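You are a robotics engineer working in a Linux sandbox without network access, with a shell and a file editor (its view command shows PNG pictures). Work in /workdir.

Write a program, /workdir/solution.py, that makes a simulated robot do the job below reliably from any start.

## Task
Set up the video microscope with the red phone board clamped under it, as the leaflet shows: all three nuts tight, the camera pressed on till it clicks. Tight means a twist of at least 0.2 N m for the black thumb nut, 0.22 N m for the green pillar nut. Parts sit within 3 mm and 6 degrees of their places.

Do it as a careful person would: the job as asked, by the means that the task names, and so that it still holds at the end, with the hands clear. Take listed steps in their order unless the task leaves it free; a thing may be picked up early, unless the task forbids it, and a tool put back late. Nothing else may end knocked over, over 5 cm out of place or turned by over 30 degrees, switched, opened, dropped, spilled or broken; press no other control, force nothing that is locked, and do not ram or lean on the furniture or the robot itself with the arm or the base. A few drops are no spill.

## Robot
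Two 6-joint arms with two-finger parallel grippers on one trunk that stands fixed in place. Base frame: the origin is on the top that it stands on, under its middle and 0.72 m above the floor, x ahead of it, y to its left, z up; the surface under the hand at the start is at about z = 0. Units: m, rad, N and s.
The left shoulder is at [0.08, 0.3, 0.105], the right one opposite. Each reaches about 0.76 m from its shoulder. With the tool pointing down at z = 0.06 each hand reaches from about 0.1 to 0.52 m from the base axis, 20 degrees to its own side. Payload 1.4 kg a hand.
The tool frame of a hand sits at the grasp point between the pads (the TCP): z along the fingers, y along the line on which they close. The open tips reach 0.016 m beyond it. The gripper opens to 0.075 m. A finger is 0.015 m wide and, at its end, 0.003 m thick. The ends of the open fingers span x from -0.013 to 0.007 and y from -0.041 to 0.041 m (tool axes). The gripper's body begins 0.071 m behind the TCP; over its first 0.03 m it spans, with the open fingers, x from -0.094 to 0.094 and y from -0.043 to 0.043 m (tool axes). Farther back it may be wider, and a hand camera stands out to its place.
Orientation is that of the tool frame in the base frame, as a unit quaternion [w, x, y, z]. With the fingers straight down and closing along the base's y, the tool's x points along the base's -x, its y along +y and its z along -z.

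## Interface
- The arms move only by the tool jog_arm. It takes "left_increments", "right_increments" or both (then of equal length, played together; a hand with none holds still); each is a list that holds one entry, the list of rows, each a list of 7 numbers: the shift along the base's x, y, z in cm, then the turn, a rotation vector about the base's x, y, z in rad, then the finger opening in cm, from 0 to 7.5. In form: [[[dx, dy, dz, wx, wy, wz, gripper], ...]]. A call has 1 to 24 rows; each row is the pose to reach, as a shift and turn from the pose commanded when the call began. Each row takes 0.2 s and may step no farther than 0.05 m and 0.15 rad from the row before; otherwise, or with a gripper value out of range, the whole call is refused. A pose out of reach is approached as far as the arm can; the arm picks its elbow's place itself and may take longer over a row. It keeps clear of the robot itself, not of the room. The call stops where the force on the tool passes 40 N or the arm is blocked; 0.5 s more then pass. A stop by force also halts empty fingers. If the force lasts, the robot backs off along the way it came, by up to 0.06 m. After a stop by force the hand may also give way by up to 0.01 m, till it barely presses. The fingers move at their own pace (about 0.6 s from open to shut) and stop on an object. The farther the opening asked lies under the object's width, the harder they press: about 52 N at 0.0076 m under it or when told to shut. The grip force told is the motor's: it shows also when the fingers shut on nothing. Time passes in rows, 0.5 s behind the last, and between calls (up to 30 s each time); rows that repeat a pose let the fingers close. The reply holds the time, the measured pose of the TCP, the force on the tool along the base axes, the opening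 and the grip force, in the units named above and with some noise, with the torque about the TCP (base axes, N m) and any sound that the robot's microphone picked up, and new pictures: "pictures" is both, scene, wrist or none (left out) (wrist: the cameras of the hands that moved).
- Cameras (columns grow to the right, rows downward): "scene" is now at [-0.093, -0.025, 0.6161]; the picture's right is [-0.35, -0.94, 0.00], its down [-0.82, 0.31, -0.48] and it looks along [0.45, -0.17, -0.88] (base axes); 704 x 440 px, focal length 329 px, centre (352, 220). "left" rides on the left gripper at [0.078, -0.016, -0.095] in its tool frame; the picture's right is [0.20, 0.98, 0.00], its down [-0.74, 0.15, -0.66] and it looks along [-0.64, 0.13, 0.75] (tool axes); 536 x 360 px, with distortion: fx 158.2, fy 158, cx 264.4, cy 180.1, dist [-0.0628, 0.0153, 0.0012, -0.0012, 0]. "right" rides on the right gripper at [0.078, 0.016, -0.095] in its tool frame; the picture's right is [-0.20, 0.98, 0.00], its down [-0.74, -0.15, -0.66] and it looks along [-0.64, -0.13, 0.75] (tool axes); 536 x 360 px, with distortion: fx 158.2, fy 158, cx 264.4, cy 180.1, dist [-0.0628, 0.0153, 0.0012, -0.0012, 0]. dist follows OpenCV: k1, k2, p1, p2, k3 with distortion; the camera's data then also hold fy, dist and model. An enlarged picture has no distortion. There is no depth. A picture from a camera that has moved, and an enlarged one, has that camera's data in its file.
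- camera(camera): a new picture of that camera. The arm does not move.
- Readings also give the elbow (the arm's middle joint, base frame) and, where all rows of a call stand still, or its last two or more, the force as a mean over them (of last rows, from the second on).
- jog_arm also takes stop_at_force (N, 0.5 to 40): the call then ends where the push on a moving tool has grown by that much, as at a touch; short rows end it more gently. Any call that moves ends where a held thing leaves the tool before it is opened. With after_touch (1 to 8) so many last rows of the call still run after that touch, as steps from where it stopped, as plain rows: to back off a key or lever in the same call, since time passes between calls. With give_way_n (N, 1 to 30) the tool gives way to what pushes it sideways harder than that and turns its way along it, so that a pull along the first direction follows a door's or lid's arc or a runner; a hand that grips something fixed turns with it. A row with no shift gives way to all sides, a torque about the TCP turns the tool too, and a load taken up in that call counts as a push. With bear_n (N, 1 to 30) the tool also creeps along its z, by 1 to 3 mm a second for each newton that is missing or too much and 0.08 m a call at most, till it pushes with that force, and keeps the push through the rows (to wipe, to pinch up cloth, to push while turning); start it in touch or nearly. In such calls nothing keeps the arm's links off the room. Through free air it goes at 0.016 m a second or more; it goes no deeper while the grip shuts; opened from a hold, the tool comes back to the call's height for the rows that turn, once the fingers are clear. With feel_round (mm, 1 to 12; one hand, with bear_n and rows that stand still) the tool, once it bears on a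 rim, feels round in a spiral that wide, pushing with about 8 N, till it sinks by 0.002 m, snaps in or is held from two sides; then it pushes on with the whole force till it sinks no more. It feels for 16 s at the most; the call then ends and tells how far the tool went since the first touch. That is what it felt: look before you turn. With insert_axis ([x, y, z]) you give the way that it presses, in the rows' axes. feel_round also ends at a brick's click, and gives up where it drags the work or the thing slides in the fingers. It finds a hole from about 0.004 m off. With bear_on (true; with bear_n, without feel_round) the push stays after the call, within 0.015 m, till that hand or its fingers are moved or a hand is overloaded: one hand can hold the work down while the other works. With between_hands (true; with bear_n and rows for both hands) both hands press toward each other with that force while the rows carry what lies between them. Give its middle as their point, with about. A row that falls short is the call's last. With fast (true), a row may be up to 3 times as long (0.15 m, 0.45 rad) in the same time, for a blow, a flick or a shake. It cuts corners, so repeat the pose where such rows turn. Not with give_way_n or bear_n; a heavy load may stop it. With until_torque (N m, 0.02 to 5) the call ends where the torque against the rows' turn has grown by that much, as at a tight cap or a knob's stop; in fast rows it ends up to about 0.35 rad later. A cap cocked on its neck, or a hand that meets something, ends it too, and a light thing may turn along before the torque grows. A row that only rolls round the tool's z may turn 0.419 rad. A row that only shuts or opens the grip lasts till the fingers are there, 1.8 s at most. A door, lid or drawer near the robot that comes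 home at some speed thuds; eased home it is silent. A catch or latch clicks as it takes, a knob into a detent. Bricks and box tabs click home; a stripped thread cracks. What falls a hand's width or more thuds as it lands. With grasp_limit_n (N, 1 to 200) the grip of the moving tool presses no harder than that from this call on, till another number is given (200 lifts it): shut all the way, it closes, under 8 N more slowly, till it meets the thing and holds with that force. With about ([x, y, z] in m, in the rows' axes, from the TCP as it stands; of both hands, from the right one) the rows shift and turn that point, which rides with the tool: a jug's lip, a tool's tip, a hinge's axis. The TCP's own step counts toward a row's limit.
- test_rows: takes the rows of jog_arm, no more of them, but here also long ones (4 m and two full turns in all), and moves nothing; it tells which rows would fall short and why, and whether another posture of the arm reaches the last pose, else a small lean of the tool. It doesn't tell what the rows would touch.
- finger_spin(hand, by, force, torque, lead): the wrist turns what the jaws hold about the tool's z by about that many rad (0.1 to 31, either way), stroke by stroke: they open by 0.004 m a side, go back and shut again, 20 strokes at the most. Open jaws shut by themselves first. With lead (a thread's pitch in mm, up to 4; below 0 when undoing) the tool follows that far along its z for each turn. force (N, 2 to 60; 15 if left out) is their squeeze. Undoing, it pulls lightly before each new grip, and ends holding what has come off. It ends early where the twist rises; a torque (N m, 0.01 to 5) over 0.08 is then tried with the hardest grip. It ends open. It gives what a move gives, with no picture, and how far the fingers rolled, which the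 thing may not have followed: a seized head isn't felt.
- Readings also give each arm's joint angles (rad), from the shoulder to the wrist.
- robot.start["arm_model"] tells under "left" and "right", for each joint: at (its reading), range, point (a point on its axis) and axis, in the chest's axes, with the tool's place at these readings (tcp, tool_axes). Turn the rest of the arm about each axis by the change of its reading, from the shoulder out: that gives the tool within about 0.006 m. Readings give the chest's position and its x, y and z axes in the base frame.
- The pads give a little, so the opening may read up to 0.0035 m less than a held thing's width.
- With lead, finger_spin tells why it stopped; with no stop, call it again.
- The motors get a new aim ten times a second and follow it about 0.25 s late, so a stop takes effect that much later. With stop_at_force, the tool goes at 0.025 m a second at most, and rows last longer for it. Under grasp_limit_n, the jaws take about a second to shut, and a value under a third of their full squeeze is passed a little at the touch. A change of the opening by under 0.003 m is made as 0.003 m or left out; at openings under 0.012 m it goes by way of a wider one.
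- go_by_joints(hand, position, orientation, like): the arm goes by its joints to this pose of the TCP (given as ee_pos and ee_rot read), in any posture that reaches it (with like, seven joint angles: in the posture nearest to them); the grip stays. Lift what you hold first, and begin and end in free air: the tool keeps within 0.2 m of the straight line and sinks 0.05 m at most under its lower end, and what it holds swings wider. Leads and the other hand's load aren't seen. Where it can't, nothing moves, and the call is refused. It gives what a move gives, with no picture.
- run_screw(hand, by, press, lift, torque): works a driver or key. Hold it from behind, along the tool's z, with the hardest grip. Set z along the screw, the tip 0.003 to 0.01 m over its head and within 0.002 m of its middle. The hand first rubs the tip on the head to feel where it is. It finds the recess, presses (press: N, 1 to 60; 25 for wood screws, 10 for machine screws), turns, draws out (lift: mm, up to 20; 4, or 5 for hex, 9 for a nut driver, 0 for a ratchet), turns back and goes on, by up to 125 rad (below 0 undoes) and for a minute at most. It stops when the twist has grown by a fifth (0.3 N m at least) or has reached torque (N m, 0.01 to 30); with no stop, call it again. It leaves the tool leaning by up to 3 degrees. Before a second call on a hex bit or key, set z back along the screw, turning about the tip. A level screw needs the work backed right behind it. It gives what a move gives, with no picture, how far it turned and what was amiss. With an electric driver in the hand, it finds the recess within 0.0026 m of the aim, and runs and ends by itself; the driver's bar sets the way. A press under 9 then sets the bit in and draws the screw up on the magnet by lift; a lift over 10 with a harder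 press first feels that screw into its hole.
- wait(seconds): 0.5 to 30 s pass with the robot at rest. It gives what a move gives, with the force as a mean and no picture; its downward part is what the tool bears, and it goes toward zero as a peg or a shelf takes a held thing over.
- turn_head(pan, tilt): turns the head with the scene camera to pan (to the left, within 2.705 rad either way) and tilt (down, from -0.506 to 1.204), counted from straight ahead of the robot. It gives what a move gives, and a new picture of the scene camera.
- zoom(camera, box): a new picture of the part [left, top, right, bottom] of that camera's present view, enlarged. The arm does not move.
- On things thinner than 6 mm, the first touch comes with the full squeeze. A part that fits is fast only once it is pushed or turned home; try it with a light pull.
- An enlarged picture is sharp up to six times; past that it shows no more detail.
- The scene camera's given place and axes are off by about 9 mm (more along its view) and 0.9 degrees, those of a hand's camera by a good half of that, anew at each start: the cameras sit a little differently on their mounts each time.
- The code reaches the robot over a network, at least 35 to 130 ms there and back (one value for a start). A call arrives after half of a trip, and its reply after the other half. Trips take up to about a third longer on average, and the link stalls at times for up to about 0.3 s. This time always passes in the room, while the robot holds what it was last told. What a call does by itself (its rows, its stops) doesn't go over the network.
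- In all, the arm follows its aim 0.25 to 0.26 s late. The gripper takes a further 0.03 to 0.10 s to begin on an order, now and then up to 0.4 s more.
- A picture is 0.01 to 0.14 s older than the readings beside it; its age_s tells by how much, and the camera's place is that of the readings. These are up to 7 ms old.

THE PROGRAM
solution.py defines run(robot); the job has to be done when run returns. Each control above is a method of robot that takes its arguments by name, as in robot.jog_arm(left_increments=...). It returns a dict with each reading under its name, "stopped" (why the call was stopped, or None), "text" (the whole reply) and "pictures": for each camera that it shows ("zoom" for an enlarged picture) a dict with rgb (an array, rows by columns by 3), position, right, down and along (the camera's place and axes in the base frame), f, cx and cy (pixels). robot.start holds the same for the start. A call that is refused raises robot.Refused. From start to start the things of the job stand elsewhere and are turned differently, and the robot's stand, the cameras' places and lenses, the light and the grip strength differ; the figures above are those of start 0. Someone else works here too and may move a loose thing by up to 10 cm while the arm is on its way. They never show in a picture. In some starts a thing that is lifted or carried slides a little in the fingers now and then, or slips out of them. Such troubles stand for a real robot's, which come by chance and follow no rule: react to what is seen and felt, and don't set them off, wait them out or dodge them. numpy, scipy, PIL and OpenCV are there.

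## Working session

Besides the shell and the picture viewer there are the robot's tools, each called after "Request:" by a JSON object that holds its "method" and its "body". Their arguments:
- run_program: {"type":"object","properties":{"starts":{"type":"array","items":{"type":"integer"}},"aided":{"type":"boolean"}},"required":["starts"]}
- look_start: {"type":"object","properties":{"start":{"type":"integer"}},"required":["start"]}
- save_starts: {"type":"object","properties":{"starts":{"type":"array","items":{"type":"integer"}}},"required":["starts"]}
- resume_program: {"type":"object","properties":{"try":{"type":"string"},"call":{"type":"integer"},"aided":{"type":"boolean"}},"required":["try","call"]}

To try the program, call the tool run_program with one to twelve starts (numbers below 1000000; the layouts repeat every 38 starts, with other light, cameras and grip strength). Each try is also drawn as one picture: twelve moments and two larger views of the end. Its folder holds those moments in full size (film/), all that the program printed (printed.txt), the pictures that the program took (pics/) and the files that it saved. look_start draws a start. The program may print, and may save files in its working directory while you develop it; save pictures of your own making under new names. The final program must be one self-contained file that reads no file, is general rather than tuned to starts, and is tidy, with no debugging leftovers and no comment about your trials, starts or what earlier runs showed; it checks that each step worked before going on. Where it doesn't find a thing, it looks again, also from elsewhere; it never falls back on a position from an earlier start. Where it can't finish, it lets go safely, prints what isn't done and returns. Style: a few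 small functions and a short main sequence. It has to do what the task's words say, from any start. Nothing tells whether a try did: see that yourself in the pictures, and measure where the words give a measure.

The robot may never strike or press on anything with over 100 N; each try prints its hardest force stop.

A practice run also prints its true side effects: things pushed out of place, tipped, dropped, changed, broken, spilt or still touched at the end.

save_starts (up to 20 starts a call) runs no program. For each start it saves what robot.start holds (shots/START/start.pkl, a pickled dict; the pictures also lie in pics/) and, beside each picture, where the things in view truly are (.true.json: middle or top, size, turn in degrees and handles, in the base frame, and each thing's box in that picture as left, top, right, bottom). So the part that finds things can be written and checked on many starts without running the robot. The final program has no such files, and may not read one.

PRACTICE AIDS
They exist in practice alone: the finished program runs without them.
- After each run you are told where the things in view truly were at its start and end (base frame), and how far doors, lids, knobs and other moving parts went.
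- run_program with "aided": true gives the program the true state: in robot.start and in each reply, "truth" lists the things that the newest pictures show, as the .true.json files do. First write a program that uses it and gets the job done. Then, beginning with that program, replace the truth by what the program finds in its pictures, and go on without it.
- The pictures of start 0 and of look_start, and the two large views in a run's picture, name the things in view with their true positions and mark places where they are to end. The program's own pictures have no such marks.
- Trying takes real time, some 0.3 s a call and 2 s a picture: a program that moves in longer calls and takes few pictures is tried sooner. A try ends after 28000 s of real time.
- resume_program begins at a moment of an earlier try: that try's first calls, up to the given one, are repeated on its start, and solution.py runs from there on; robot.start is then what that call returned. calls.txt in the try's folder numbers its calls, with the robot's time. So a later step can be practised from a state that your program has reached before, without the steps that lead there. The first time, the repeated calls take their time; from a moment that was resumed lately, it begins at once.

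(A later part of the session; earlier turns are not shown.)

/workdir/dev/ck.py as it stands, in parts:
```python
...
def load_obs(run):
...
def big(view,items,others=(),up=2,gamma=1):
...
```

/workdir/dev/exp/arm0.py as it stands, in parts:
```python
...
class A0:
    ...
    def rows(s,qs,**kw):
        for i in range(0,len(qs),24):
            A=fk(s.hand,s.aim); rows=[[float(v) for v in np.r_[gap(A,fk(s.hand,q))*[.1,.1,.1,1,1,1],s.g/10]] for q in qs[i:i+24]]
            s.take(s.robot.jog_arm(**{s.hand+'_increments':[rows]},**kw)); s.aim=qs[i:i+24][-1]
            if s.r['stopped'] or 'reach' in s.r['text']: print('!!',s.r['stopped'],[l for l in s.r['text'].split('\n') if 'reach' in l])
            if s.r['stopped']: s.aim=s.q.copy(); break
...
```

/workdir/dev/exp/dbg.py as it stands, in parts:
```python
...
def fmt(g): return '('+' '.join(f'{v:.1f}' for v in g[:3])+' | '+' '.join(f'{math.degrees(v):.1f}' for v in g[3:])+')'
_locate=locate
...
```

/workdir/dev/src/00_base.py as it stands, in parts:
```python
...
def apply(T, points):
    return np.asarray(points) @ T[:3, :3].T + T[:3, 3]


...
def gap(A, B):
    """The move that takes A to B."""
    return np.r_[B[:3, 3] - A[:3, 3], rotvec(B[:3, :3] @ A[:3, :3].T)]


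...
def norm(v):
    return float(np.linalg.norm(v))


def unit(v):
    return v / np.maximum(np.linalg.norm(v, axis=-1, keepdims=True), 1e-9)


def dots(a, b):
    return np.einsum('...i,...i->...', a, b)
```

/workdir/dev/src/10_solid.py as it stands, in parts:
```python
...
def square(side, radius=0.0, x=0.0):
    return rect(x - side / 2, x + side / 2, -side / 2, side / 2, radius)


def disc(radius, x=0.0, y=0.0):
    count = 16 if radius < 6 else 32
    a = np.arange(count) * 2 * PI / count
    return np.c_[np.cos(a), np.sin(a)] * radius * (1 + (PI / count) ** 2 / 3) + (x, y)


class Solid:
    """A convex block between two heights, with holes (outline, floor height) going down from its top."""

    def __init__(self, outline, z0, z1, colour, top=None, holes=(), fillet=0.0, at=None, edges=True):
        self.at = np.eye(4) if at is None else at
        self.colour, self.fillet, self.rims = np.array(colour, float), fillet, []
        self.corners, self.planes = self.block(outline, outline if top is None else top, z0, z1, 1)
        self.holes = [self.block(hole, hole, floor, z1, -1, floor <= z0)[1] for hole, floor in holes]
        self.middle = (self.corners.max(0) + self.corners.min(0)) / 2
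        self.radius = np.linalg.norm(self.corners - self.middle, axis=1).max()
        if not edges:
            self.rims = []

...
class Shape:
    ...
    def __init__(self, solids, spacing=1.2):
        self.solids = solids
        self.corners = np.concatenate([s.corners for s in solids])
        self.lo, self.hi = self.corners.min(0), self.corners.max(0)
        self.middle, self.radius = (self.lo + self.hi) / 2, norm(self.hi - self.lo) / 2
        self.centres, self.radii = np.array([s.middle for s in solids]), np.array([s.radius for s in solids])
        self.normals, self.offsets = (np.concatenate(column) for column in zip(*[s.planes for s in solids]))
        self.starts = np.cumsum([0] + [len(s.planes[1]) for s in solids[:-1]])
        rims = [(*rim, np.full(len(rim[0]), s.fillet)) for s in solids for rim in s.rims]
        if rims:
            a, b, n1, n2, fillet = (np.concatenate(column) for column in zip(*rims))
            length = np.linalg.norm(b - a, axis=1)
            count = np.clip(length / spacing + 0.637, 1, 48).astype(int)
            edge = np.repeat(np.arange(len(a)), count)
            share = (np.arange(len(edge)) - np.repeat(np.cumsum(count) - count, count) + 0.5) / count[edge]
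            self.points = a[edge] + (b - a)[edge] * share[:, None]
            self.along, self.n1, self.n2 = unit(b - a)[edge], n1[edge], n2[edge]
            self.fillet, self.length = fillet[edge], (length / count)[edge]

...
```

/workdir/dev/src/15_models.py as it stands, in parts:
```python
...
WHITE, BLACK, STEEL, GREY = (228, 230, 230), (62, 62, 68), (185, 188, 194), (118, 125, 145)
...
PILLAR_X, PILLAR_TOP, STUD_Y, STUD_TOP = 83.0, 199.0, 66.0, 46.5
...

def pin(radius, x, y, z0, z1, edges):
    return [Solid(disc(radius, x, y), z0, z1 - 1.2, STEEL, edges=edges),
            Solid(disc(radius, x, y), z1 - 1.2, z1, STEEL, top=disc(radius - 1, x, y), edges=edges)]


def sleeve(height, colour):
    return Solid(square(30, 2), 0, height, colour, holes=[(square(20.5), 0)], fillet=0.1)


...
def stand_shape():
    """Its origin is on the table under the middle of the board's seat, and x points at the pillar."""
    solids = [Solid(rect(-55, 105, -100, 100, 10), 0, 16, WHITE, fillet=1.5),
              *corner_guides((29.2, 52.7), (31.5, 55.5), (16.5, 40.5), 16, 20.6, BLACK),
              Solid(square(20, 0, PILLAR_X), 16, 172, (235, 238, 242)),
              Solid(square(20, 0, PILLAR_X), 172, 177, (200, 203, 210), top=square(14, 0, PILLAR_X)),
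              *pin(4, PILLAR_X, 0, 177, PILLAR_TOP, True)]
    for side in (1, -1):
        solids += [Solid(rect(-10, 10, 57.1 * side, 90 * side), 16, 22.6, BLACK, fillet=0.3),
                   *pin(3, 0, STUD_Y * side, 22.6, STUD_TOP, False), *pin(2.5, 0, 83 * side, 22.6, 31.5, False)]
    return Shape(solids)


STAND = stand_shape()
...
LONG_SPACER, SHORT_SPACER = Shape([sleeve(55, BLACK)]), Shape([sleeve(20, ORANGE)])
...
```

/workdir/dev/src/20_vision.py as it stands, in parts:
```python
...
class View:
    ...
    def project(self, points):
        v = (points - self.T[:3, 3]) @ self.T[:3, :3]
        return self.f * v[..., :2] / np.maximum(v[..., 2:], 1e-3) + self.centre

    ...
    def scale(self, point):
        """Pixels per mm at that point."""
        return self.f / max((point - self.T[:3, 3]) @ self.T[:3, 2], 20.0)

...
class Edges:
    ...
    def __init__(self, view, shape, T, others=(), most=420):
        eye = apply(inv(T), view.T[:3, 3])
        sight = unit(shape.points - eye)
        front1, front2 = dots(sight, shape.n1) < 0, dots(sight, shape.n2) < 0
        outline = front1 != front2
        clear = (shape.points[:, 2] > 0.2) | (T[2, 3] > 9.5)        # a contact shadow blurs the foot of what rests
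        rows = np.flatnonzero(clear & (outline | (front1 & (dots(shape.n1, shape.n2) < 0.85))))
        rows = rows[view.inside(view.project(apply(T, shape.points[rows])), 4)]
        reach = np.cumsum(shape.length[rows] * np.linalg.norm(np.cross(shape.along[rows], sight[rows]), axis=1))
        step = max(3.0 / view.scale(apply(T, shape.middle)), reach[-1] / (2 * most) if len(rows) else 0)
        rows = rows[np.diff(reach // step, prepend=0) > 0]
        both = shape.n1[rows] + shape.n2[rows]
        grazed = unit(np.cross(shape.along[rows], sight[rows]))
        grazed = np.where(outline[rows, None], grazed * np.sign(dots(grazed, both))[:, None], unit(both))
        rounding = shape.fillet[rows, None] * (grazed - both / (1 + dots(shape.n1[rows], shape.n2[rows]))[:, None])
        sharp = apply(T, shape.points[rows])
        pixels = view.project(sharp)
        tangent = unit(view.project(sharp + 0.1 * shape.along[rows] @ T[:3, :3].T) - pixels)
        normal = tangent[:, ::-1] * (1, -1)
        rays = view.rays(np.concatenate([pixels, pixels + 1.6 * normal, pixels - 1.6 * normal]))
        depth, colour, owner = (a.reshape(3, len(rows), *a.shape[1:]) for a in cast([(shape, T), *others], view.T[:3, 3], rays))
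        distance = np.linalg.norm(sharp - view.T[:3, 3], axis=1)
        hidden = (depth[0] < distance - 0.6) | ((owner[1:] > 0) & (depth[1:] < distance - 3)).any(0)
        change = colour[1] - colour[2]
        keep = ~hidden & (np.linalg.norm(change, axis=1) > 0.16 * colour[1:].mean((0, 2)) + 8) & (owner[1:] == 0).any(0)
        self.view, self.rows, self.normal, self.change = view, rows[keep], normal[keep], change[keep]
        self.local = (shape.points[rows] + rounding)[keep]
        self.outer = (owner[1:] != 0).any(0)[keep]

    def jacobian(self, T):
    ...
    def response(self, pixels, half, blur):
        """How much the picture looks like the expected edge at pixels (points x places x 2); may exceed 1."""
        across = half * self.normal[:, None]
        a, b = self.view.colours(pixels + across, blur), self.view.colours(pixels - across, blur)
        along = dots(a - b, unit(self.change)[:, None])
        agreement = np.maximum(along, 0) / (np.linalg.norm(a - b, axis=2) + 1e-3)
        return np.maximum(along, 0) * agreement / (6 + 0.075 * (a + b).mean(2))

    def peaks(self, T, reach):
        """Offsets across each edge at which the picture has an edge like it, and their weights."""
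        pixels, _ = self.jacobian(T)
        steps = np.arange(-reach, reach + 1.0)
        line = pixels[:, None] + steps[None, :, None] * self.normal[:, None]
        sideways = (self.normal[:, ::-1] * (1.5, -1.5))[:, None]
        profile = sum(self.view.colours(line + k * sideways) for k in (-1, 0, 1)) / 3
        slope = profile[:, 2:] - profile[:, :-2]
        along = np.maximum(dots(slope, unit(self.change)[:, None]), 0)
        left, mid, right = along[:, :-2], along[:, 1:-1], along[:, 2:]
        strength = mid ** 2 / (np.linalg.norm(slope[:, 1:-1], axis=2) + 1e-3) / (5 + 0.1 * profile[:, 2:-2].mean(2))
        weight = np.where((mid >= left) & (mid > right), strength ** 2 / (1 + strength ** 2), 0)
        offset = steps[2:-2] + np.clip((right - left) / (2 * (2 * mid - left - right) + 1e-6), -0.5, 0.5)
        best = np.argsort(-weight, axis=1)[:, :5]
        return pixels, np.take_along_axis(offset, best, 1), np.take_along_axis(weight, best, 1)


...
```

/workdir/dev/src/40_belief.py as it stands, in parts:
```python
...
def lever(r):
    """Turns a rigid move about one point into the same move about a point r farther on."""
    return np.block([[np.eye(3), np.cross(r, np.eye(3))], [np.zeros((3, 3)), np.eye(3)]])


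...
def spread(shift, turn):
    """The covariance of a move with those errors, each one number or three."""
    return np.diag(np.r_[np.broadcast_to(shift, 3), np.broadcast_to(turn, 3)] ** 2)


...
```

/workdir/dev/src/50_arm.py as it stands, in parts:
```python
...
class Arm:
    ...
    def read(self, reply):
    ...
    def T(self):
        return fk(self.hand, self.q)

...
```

View /workdir/m.png

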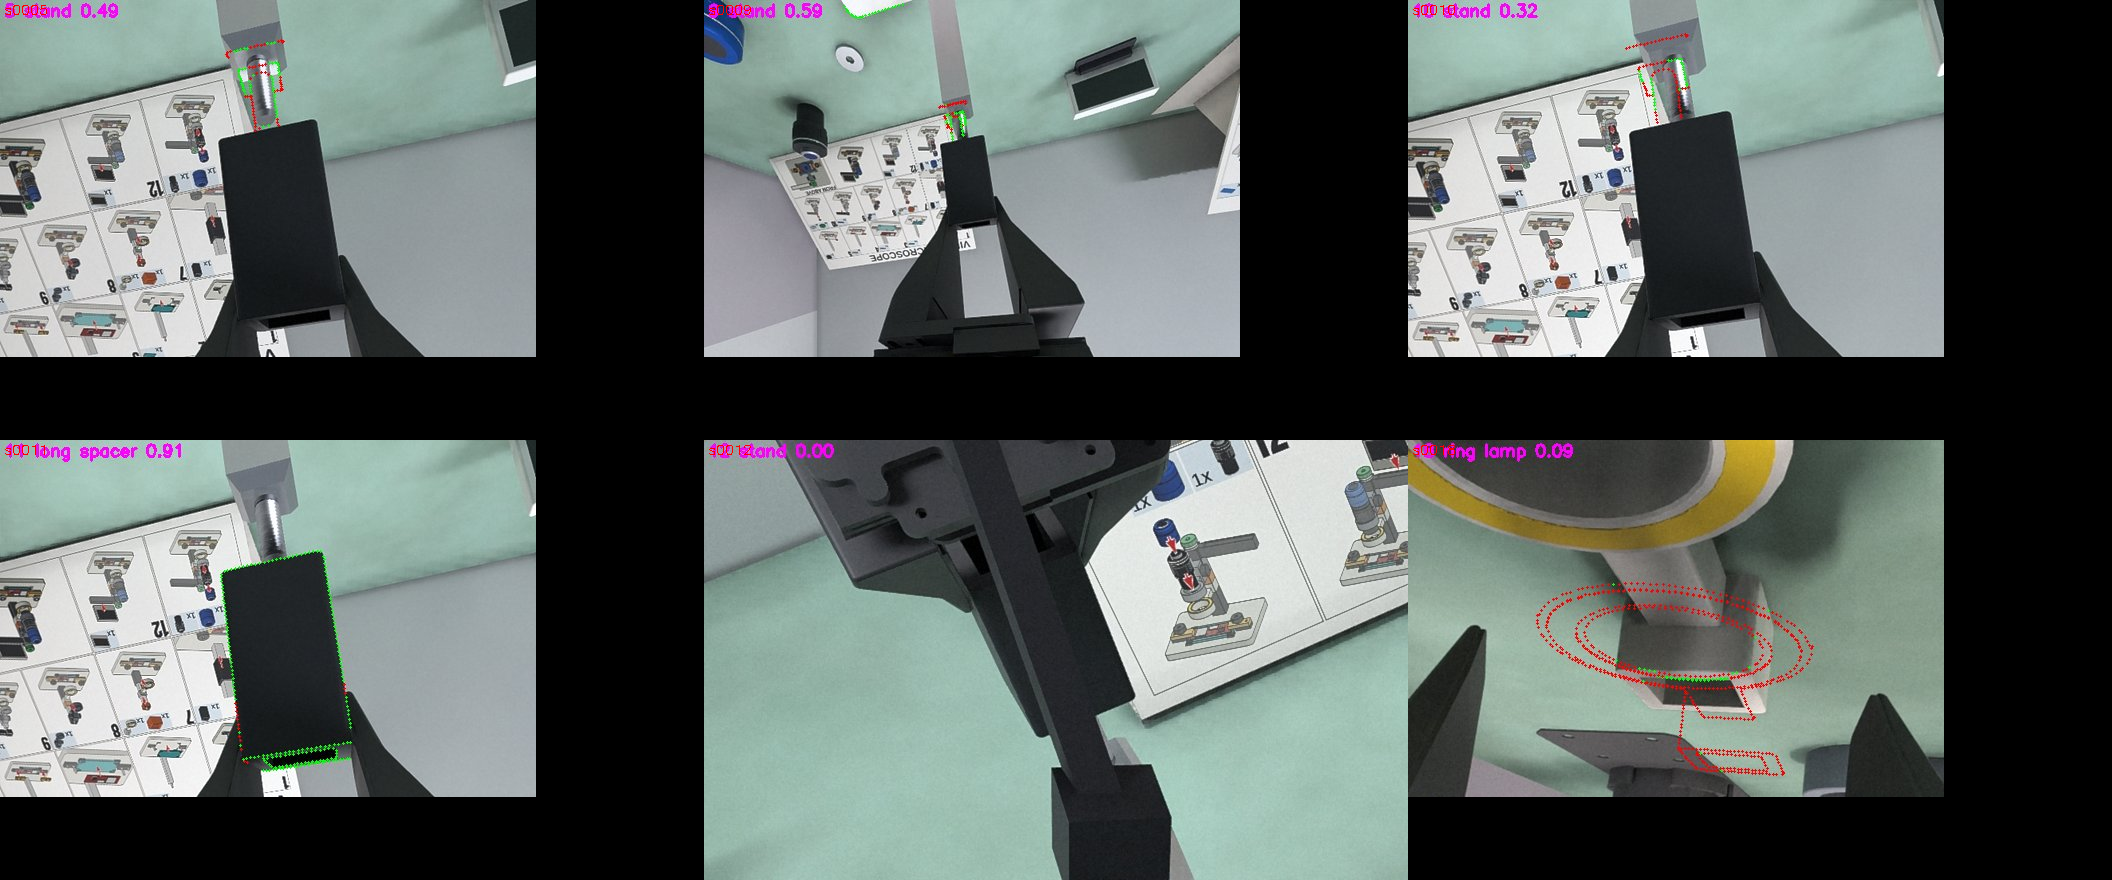

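```bash
cd /workdir && ls runs/029_start0/pics | tr '\n' ' '; cat > /tmp/a.py <<'E'
exec(open('/workdir/dev/ck.py').read())
obs=load_obs('runs/029_start0'); ims=[]
for o in obs:
    if o['n'] in (4,9,11,14):
        v=o['view']; T=o['T'] if o['name']=='stand' else [U for s,U in o['others'] if s is STAND][0]
        c=v.project(apply(T,np.array([[83,0,175.]])))[0]; s=v.scale(apply(T,np.array([83,0,175.]))); r=int(28*s)
        im=np.clip(v.rgb,0,255).astype('u1')[:,:,::-1]; im=cv2.getRectSubPix(np.ascontiguousarray(im),(2*r,2*r),tuple(map(float,c))); ims.append(cv2.resize(im,(480,480),interpolation=cv2.INTER_CUBIC)); print(o['n'],s)
cv2.imwrite('m.png',np.hstack(ims))
E
python3 /tmp/a.py
```

```text
596_right.json 596_right.png 599_zoom.json 599_zoom.png 601_zoom.json 601_zoom.png 606_zoom.json 606_zoom.png 609_zoom.json 609_zoom.png 610_zoom.json 610_zoom.png 611_zoom.json 611_zoom.png 613_zoom.json 613_zoom.png 614_zoom.json 614_zoom.png 615_zoom.json 615_zoom.png 626_zoom.json 626_zoom.png 637_zoom.json 637_zoom.png 638_zoom.json 638_zoom.png 639_right.json 639_right.png 643_zoom.json 643_zoom.png 4 1.2589331977826752
9 1.3116466739577843
11 3.0259479484890264
14 1.4327007822812958
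```

View /workdir/m.png

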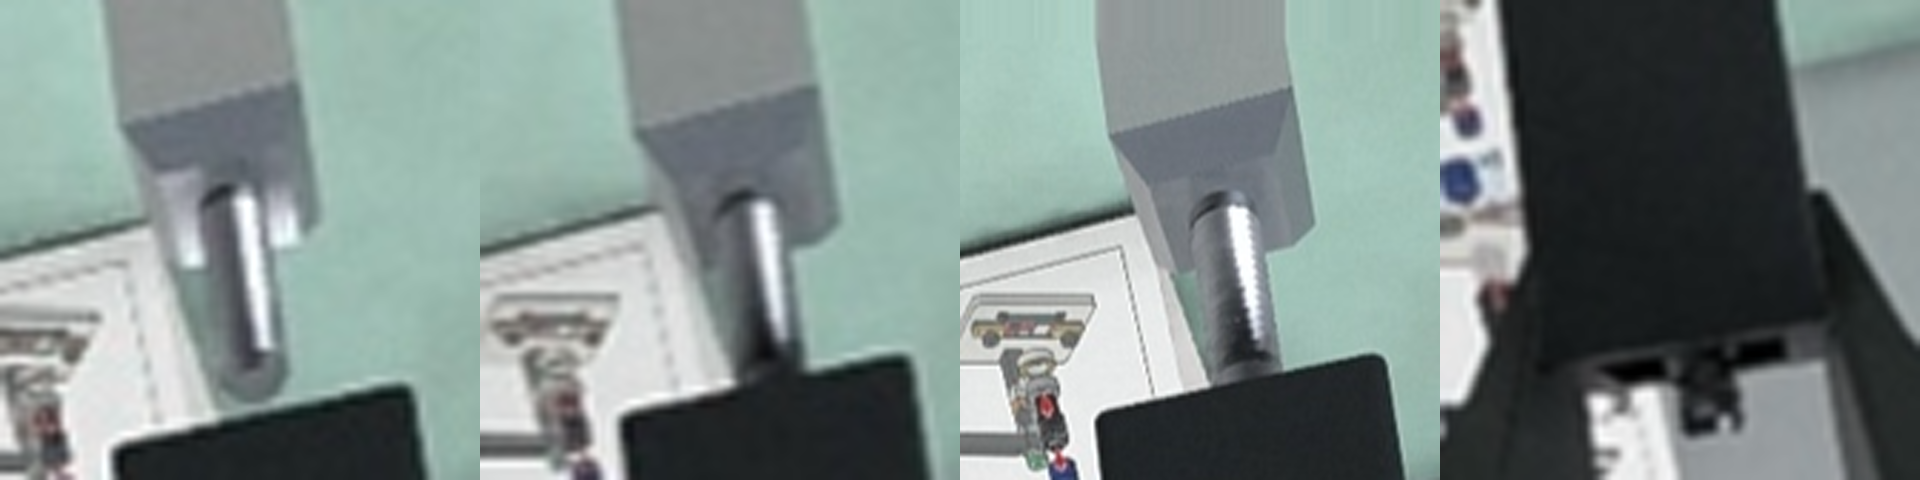

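```bash
cd /workdir && python3 - <<'E'
s=open('dev/src/10_solid.py').read()
s=s.replace("def __init__(self, outline, z0, z1, colour, top=None, holes=(), fillet=0.0, at=None, edges=True):","def __init__(self, outline, z0, z1, colour, top=None, holes=(), fillet=0.0, at=None, edges=True, metal=False):")
s=s.replace("self.colour, self.fillet, self.rims = np.array(colour, float), fillet, []","self.colour, self.fillet, self.metal, self.rims = np.array(colour, float), fillet, metal, []")
s=s.replace("rims = [(*rim, np.full(len(rim[0]), s.fillet)) for s in solids for rim in s.rims]","rims = [(*rim, np.full(len(rim[0]), s.fillet), np.full(len(rim[0]), s.metal)) for s in solids for rim in s.rims]")
s=s.replace("a, b, n1, n2, fillet = (","a, b, n1, n2, fillet, metal = (")
s=s.replace("self.fillet, self.length = fillet[edge], (length / count)[edge]","self.fillet, self.metal, self.length = fillet[edge], metal[edge], (length / count)[edge]")
open('dev/src/10_solid.py','w').write(s)
s=open('dev/src/15_models.py').read()
s=s.replace("Solid(square(20, 0, PILLAR_X), 16, 172, (235, 238, 242)),","Solid(square(20, 0, PILLAR_X), 16, 172, (235, 238, 242), metal=True),")
s=s.replace("top=square(14, 0, PILLAR_X)),","top=square(14, 0, PILLAR_X), edges=False),")
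s=s.replace("*pin(4, PILLAR_X, 0, 177, PILLAR_TOP, True)]","pin(4, PILLAR_X, 0, 177, PILLAR_TOP)]")
s=s.replace("*pin(3, 0, STUD_Y * side, 22.6, STUD_TOP, False), *pin(2.5, 0, 83 * side, 22.6, 31.5, False)]","pin(3, 0, STUD_Y * side, 22.6, STUD_TOP), pin(2.5, 0, 83 * side, 22.6, 30)]")
a=s.index('def pin('); b=s.index('def sleeve(')
s=s[:a]+'''def pin(radius, x, y, z0, z1):
    return Solid(disc(radius, x, y), z0, z1, STEEL, edges=False)


'''+s[b:]
open('dev/src/15_models.py','w').write(s)
s=open('dev/src/20_vision.py').read()
s=s.replace("""        keep = ~hidden & (np.linalg.norm(change, axis=1) > 0.16 * colour[1:].mean((0, 2)) + 8) & (owner[1:] == 0).any(0)
""","""        plain = shape.metal[rows] | (np.linalg.norm(change, axis=1) > 0.16 * colour[1:].mean((0, 2)) + 8)
        keep = ~hidden & plain & (owner[1:] == 0).any(0)
""")
s=s.replace("""        self.local = (shape.points[rows] + rounding)[keep]
        self.outer = (owner[1:] != 0).any(0)[keep]
""","""        self.local, self.metal = (shape.points[rows] + rounding)[keep], shape.metal[rows[keep]]

    def match(self, steps):
        \"\"\"How far these steps of colour across the edges go the expected way; on bare metal any way will do.\"\"\"
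        along = np.maximum(dots(steps, unit(self.change)[:, None]), 0)
        return np.where(self.metal[:, None], np.linalg.norm(steps, axis=2), along)
""")
s=s.replace("""        along = dots(a - b, unit(self.change)[:, None])
        agreement = np.maximum(along, 0) / (np.linalg.norm(a - b, axis=2) + 1e-3)
        return np.maximum(along, 0) * agreement / (6 + 0.075 * (a + b).mean(2))""","""        return self.match(a - b) ** 2 / (np.linalg.norm(a - b, axis=2) + 1e-3) / (6 + 0.075 * (a + b).mean(2))""")
s=s.replace("        along = np.maximum(dots(slope, unit(self.change)[:, None]), 0)\n        left, mid","        along = self.match(slope)\n        left, mid")
open('dev/src/20_vision.py','w').write(s)
E
grep -n "\.outer\|\.rows" dev/src/*.py dev/*.py | cut -c1-120; cat > /tmp/a.py <<'E'
exec(open('/workdir/dev/ck.py').read())
obs=load_obs('runs/029_start0'); ims=[]
for o in obs:
    if o['n'] in (4,5,9,11,14,15):
        v=o['view']; T=o['T'] if o['name']=='stand' else [U for s,U in o['others'] if s is STAND][0]
        oth=o['others'] if o['name']=='stand' else [(s,U) for s,U in o['others'] if s is not STAND]+[(LONG_SPACER,o['T'])]
        top=apply(T,np.array([83,0,175.])); cov=lever(T[:3,3]-top)@spread(2.5,0.01)@lever(T[:3,3]-top).T
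        f=_locate(v,STAND,T,cov,oth); print(o['n'],f.score,f.count,apply(f.T,np.array([83,0,175.]))-top, fmt(gap(T,f.T)))
        ims.append(big(v,[(STAND,f.T)],oth,up=1))
cv2.imwrite('m.png',np.vstack([np.hstack(ims[:3]),np.hstack(ims[3:])]))
E
python3 /tmp/a.py
```

```text
dev/src/20_vision.py:74:        self.view, self.rows, self.normal, self.change = view, rows[keep], normal[keep], change[
dev/src/60_bench.py:82:        soften = np.linalg.inv(np.eye(6) + fit.info @ (carry @ MODEL_ERROR @ carry.T + np.outer(s
dev/lib.py:39:                Jp=np.einsum('ni,kni->nk',J[:,:3]@T[:3,:3],D[:,e.rows]); F=np.c_[J,Jp]
dev/t_fing2.py:23:        like=wt*np.exp(-0.5*(off/sig)**2)*(e.outer&(e.local[:,2]>-44))[:,None]; share=like/(like.sum(1
dev/t_fing2.py:26:            q=dict(p); q[keys[k]]+=1e-4; F[:,k]=dots(J[:,:3],(fing(q,w).points-sh.points)[e.rows]/1e-4
4 0.9172587615322184 141 [ 1.15 -0.48 -0.06] (-1.3 -2.1 1.2 | -0.2 0.8 0.7)
5 0.9762533426671147 57 [-5.73  0.01 -1.62] (-5.1 -2.7 -1.9 | -0.8 -0.2 0.3)
9 0.9626778522969102 106 [-2.62  3.86 -1.59] (-0.7 -0.6 -2.5 | -1.1 -0.6 0.6)
11 0.9919318964133534 55 [-3.46  3.32 -0.79] (-3.5 1.2 -0.8 | -0.4 0.0 0.6)
14 0.9865120596669789 154 [-0.96  0.22 -0.3 ] (0.3 0.0 -0.9 | -0.1 -0.4 -0.1)
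15 0.9723168025006913 200 [-1.26  0.09  0.35] (-0.2 0.0 -0.1 | -0.0 -0.3 -0.1)
```

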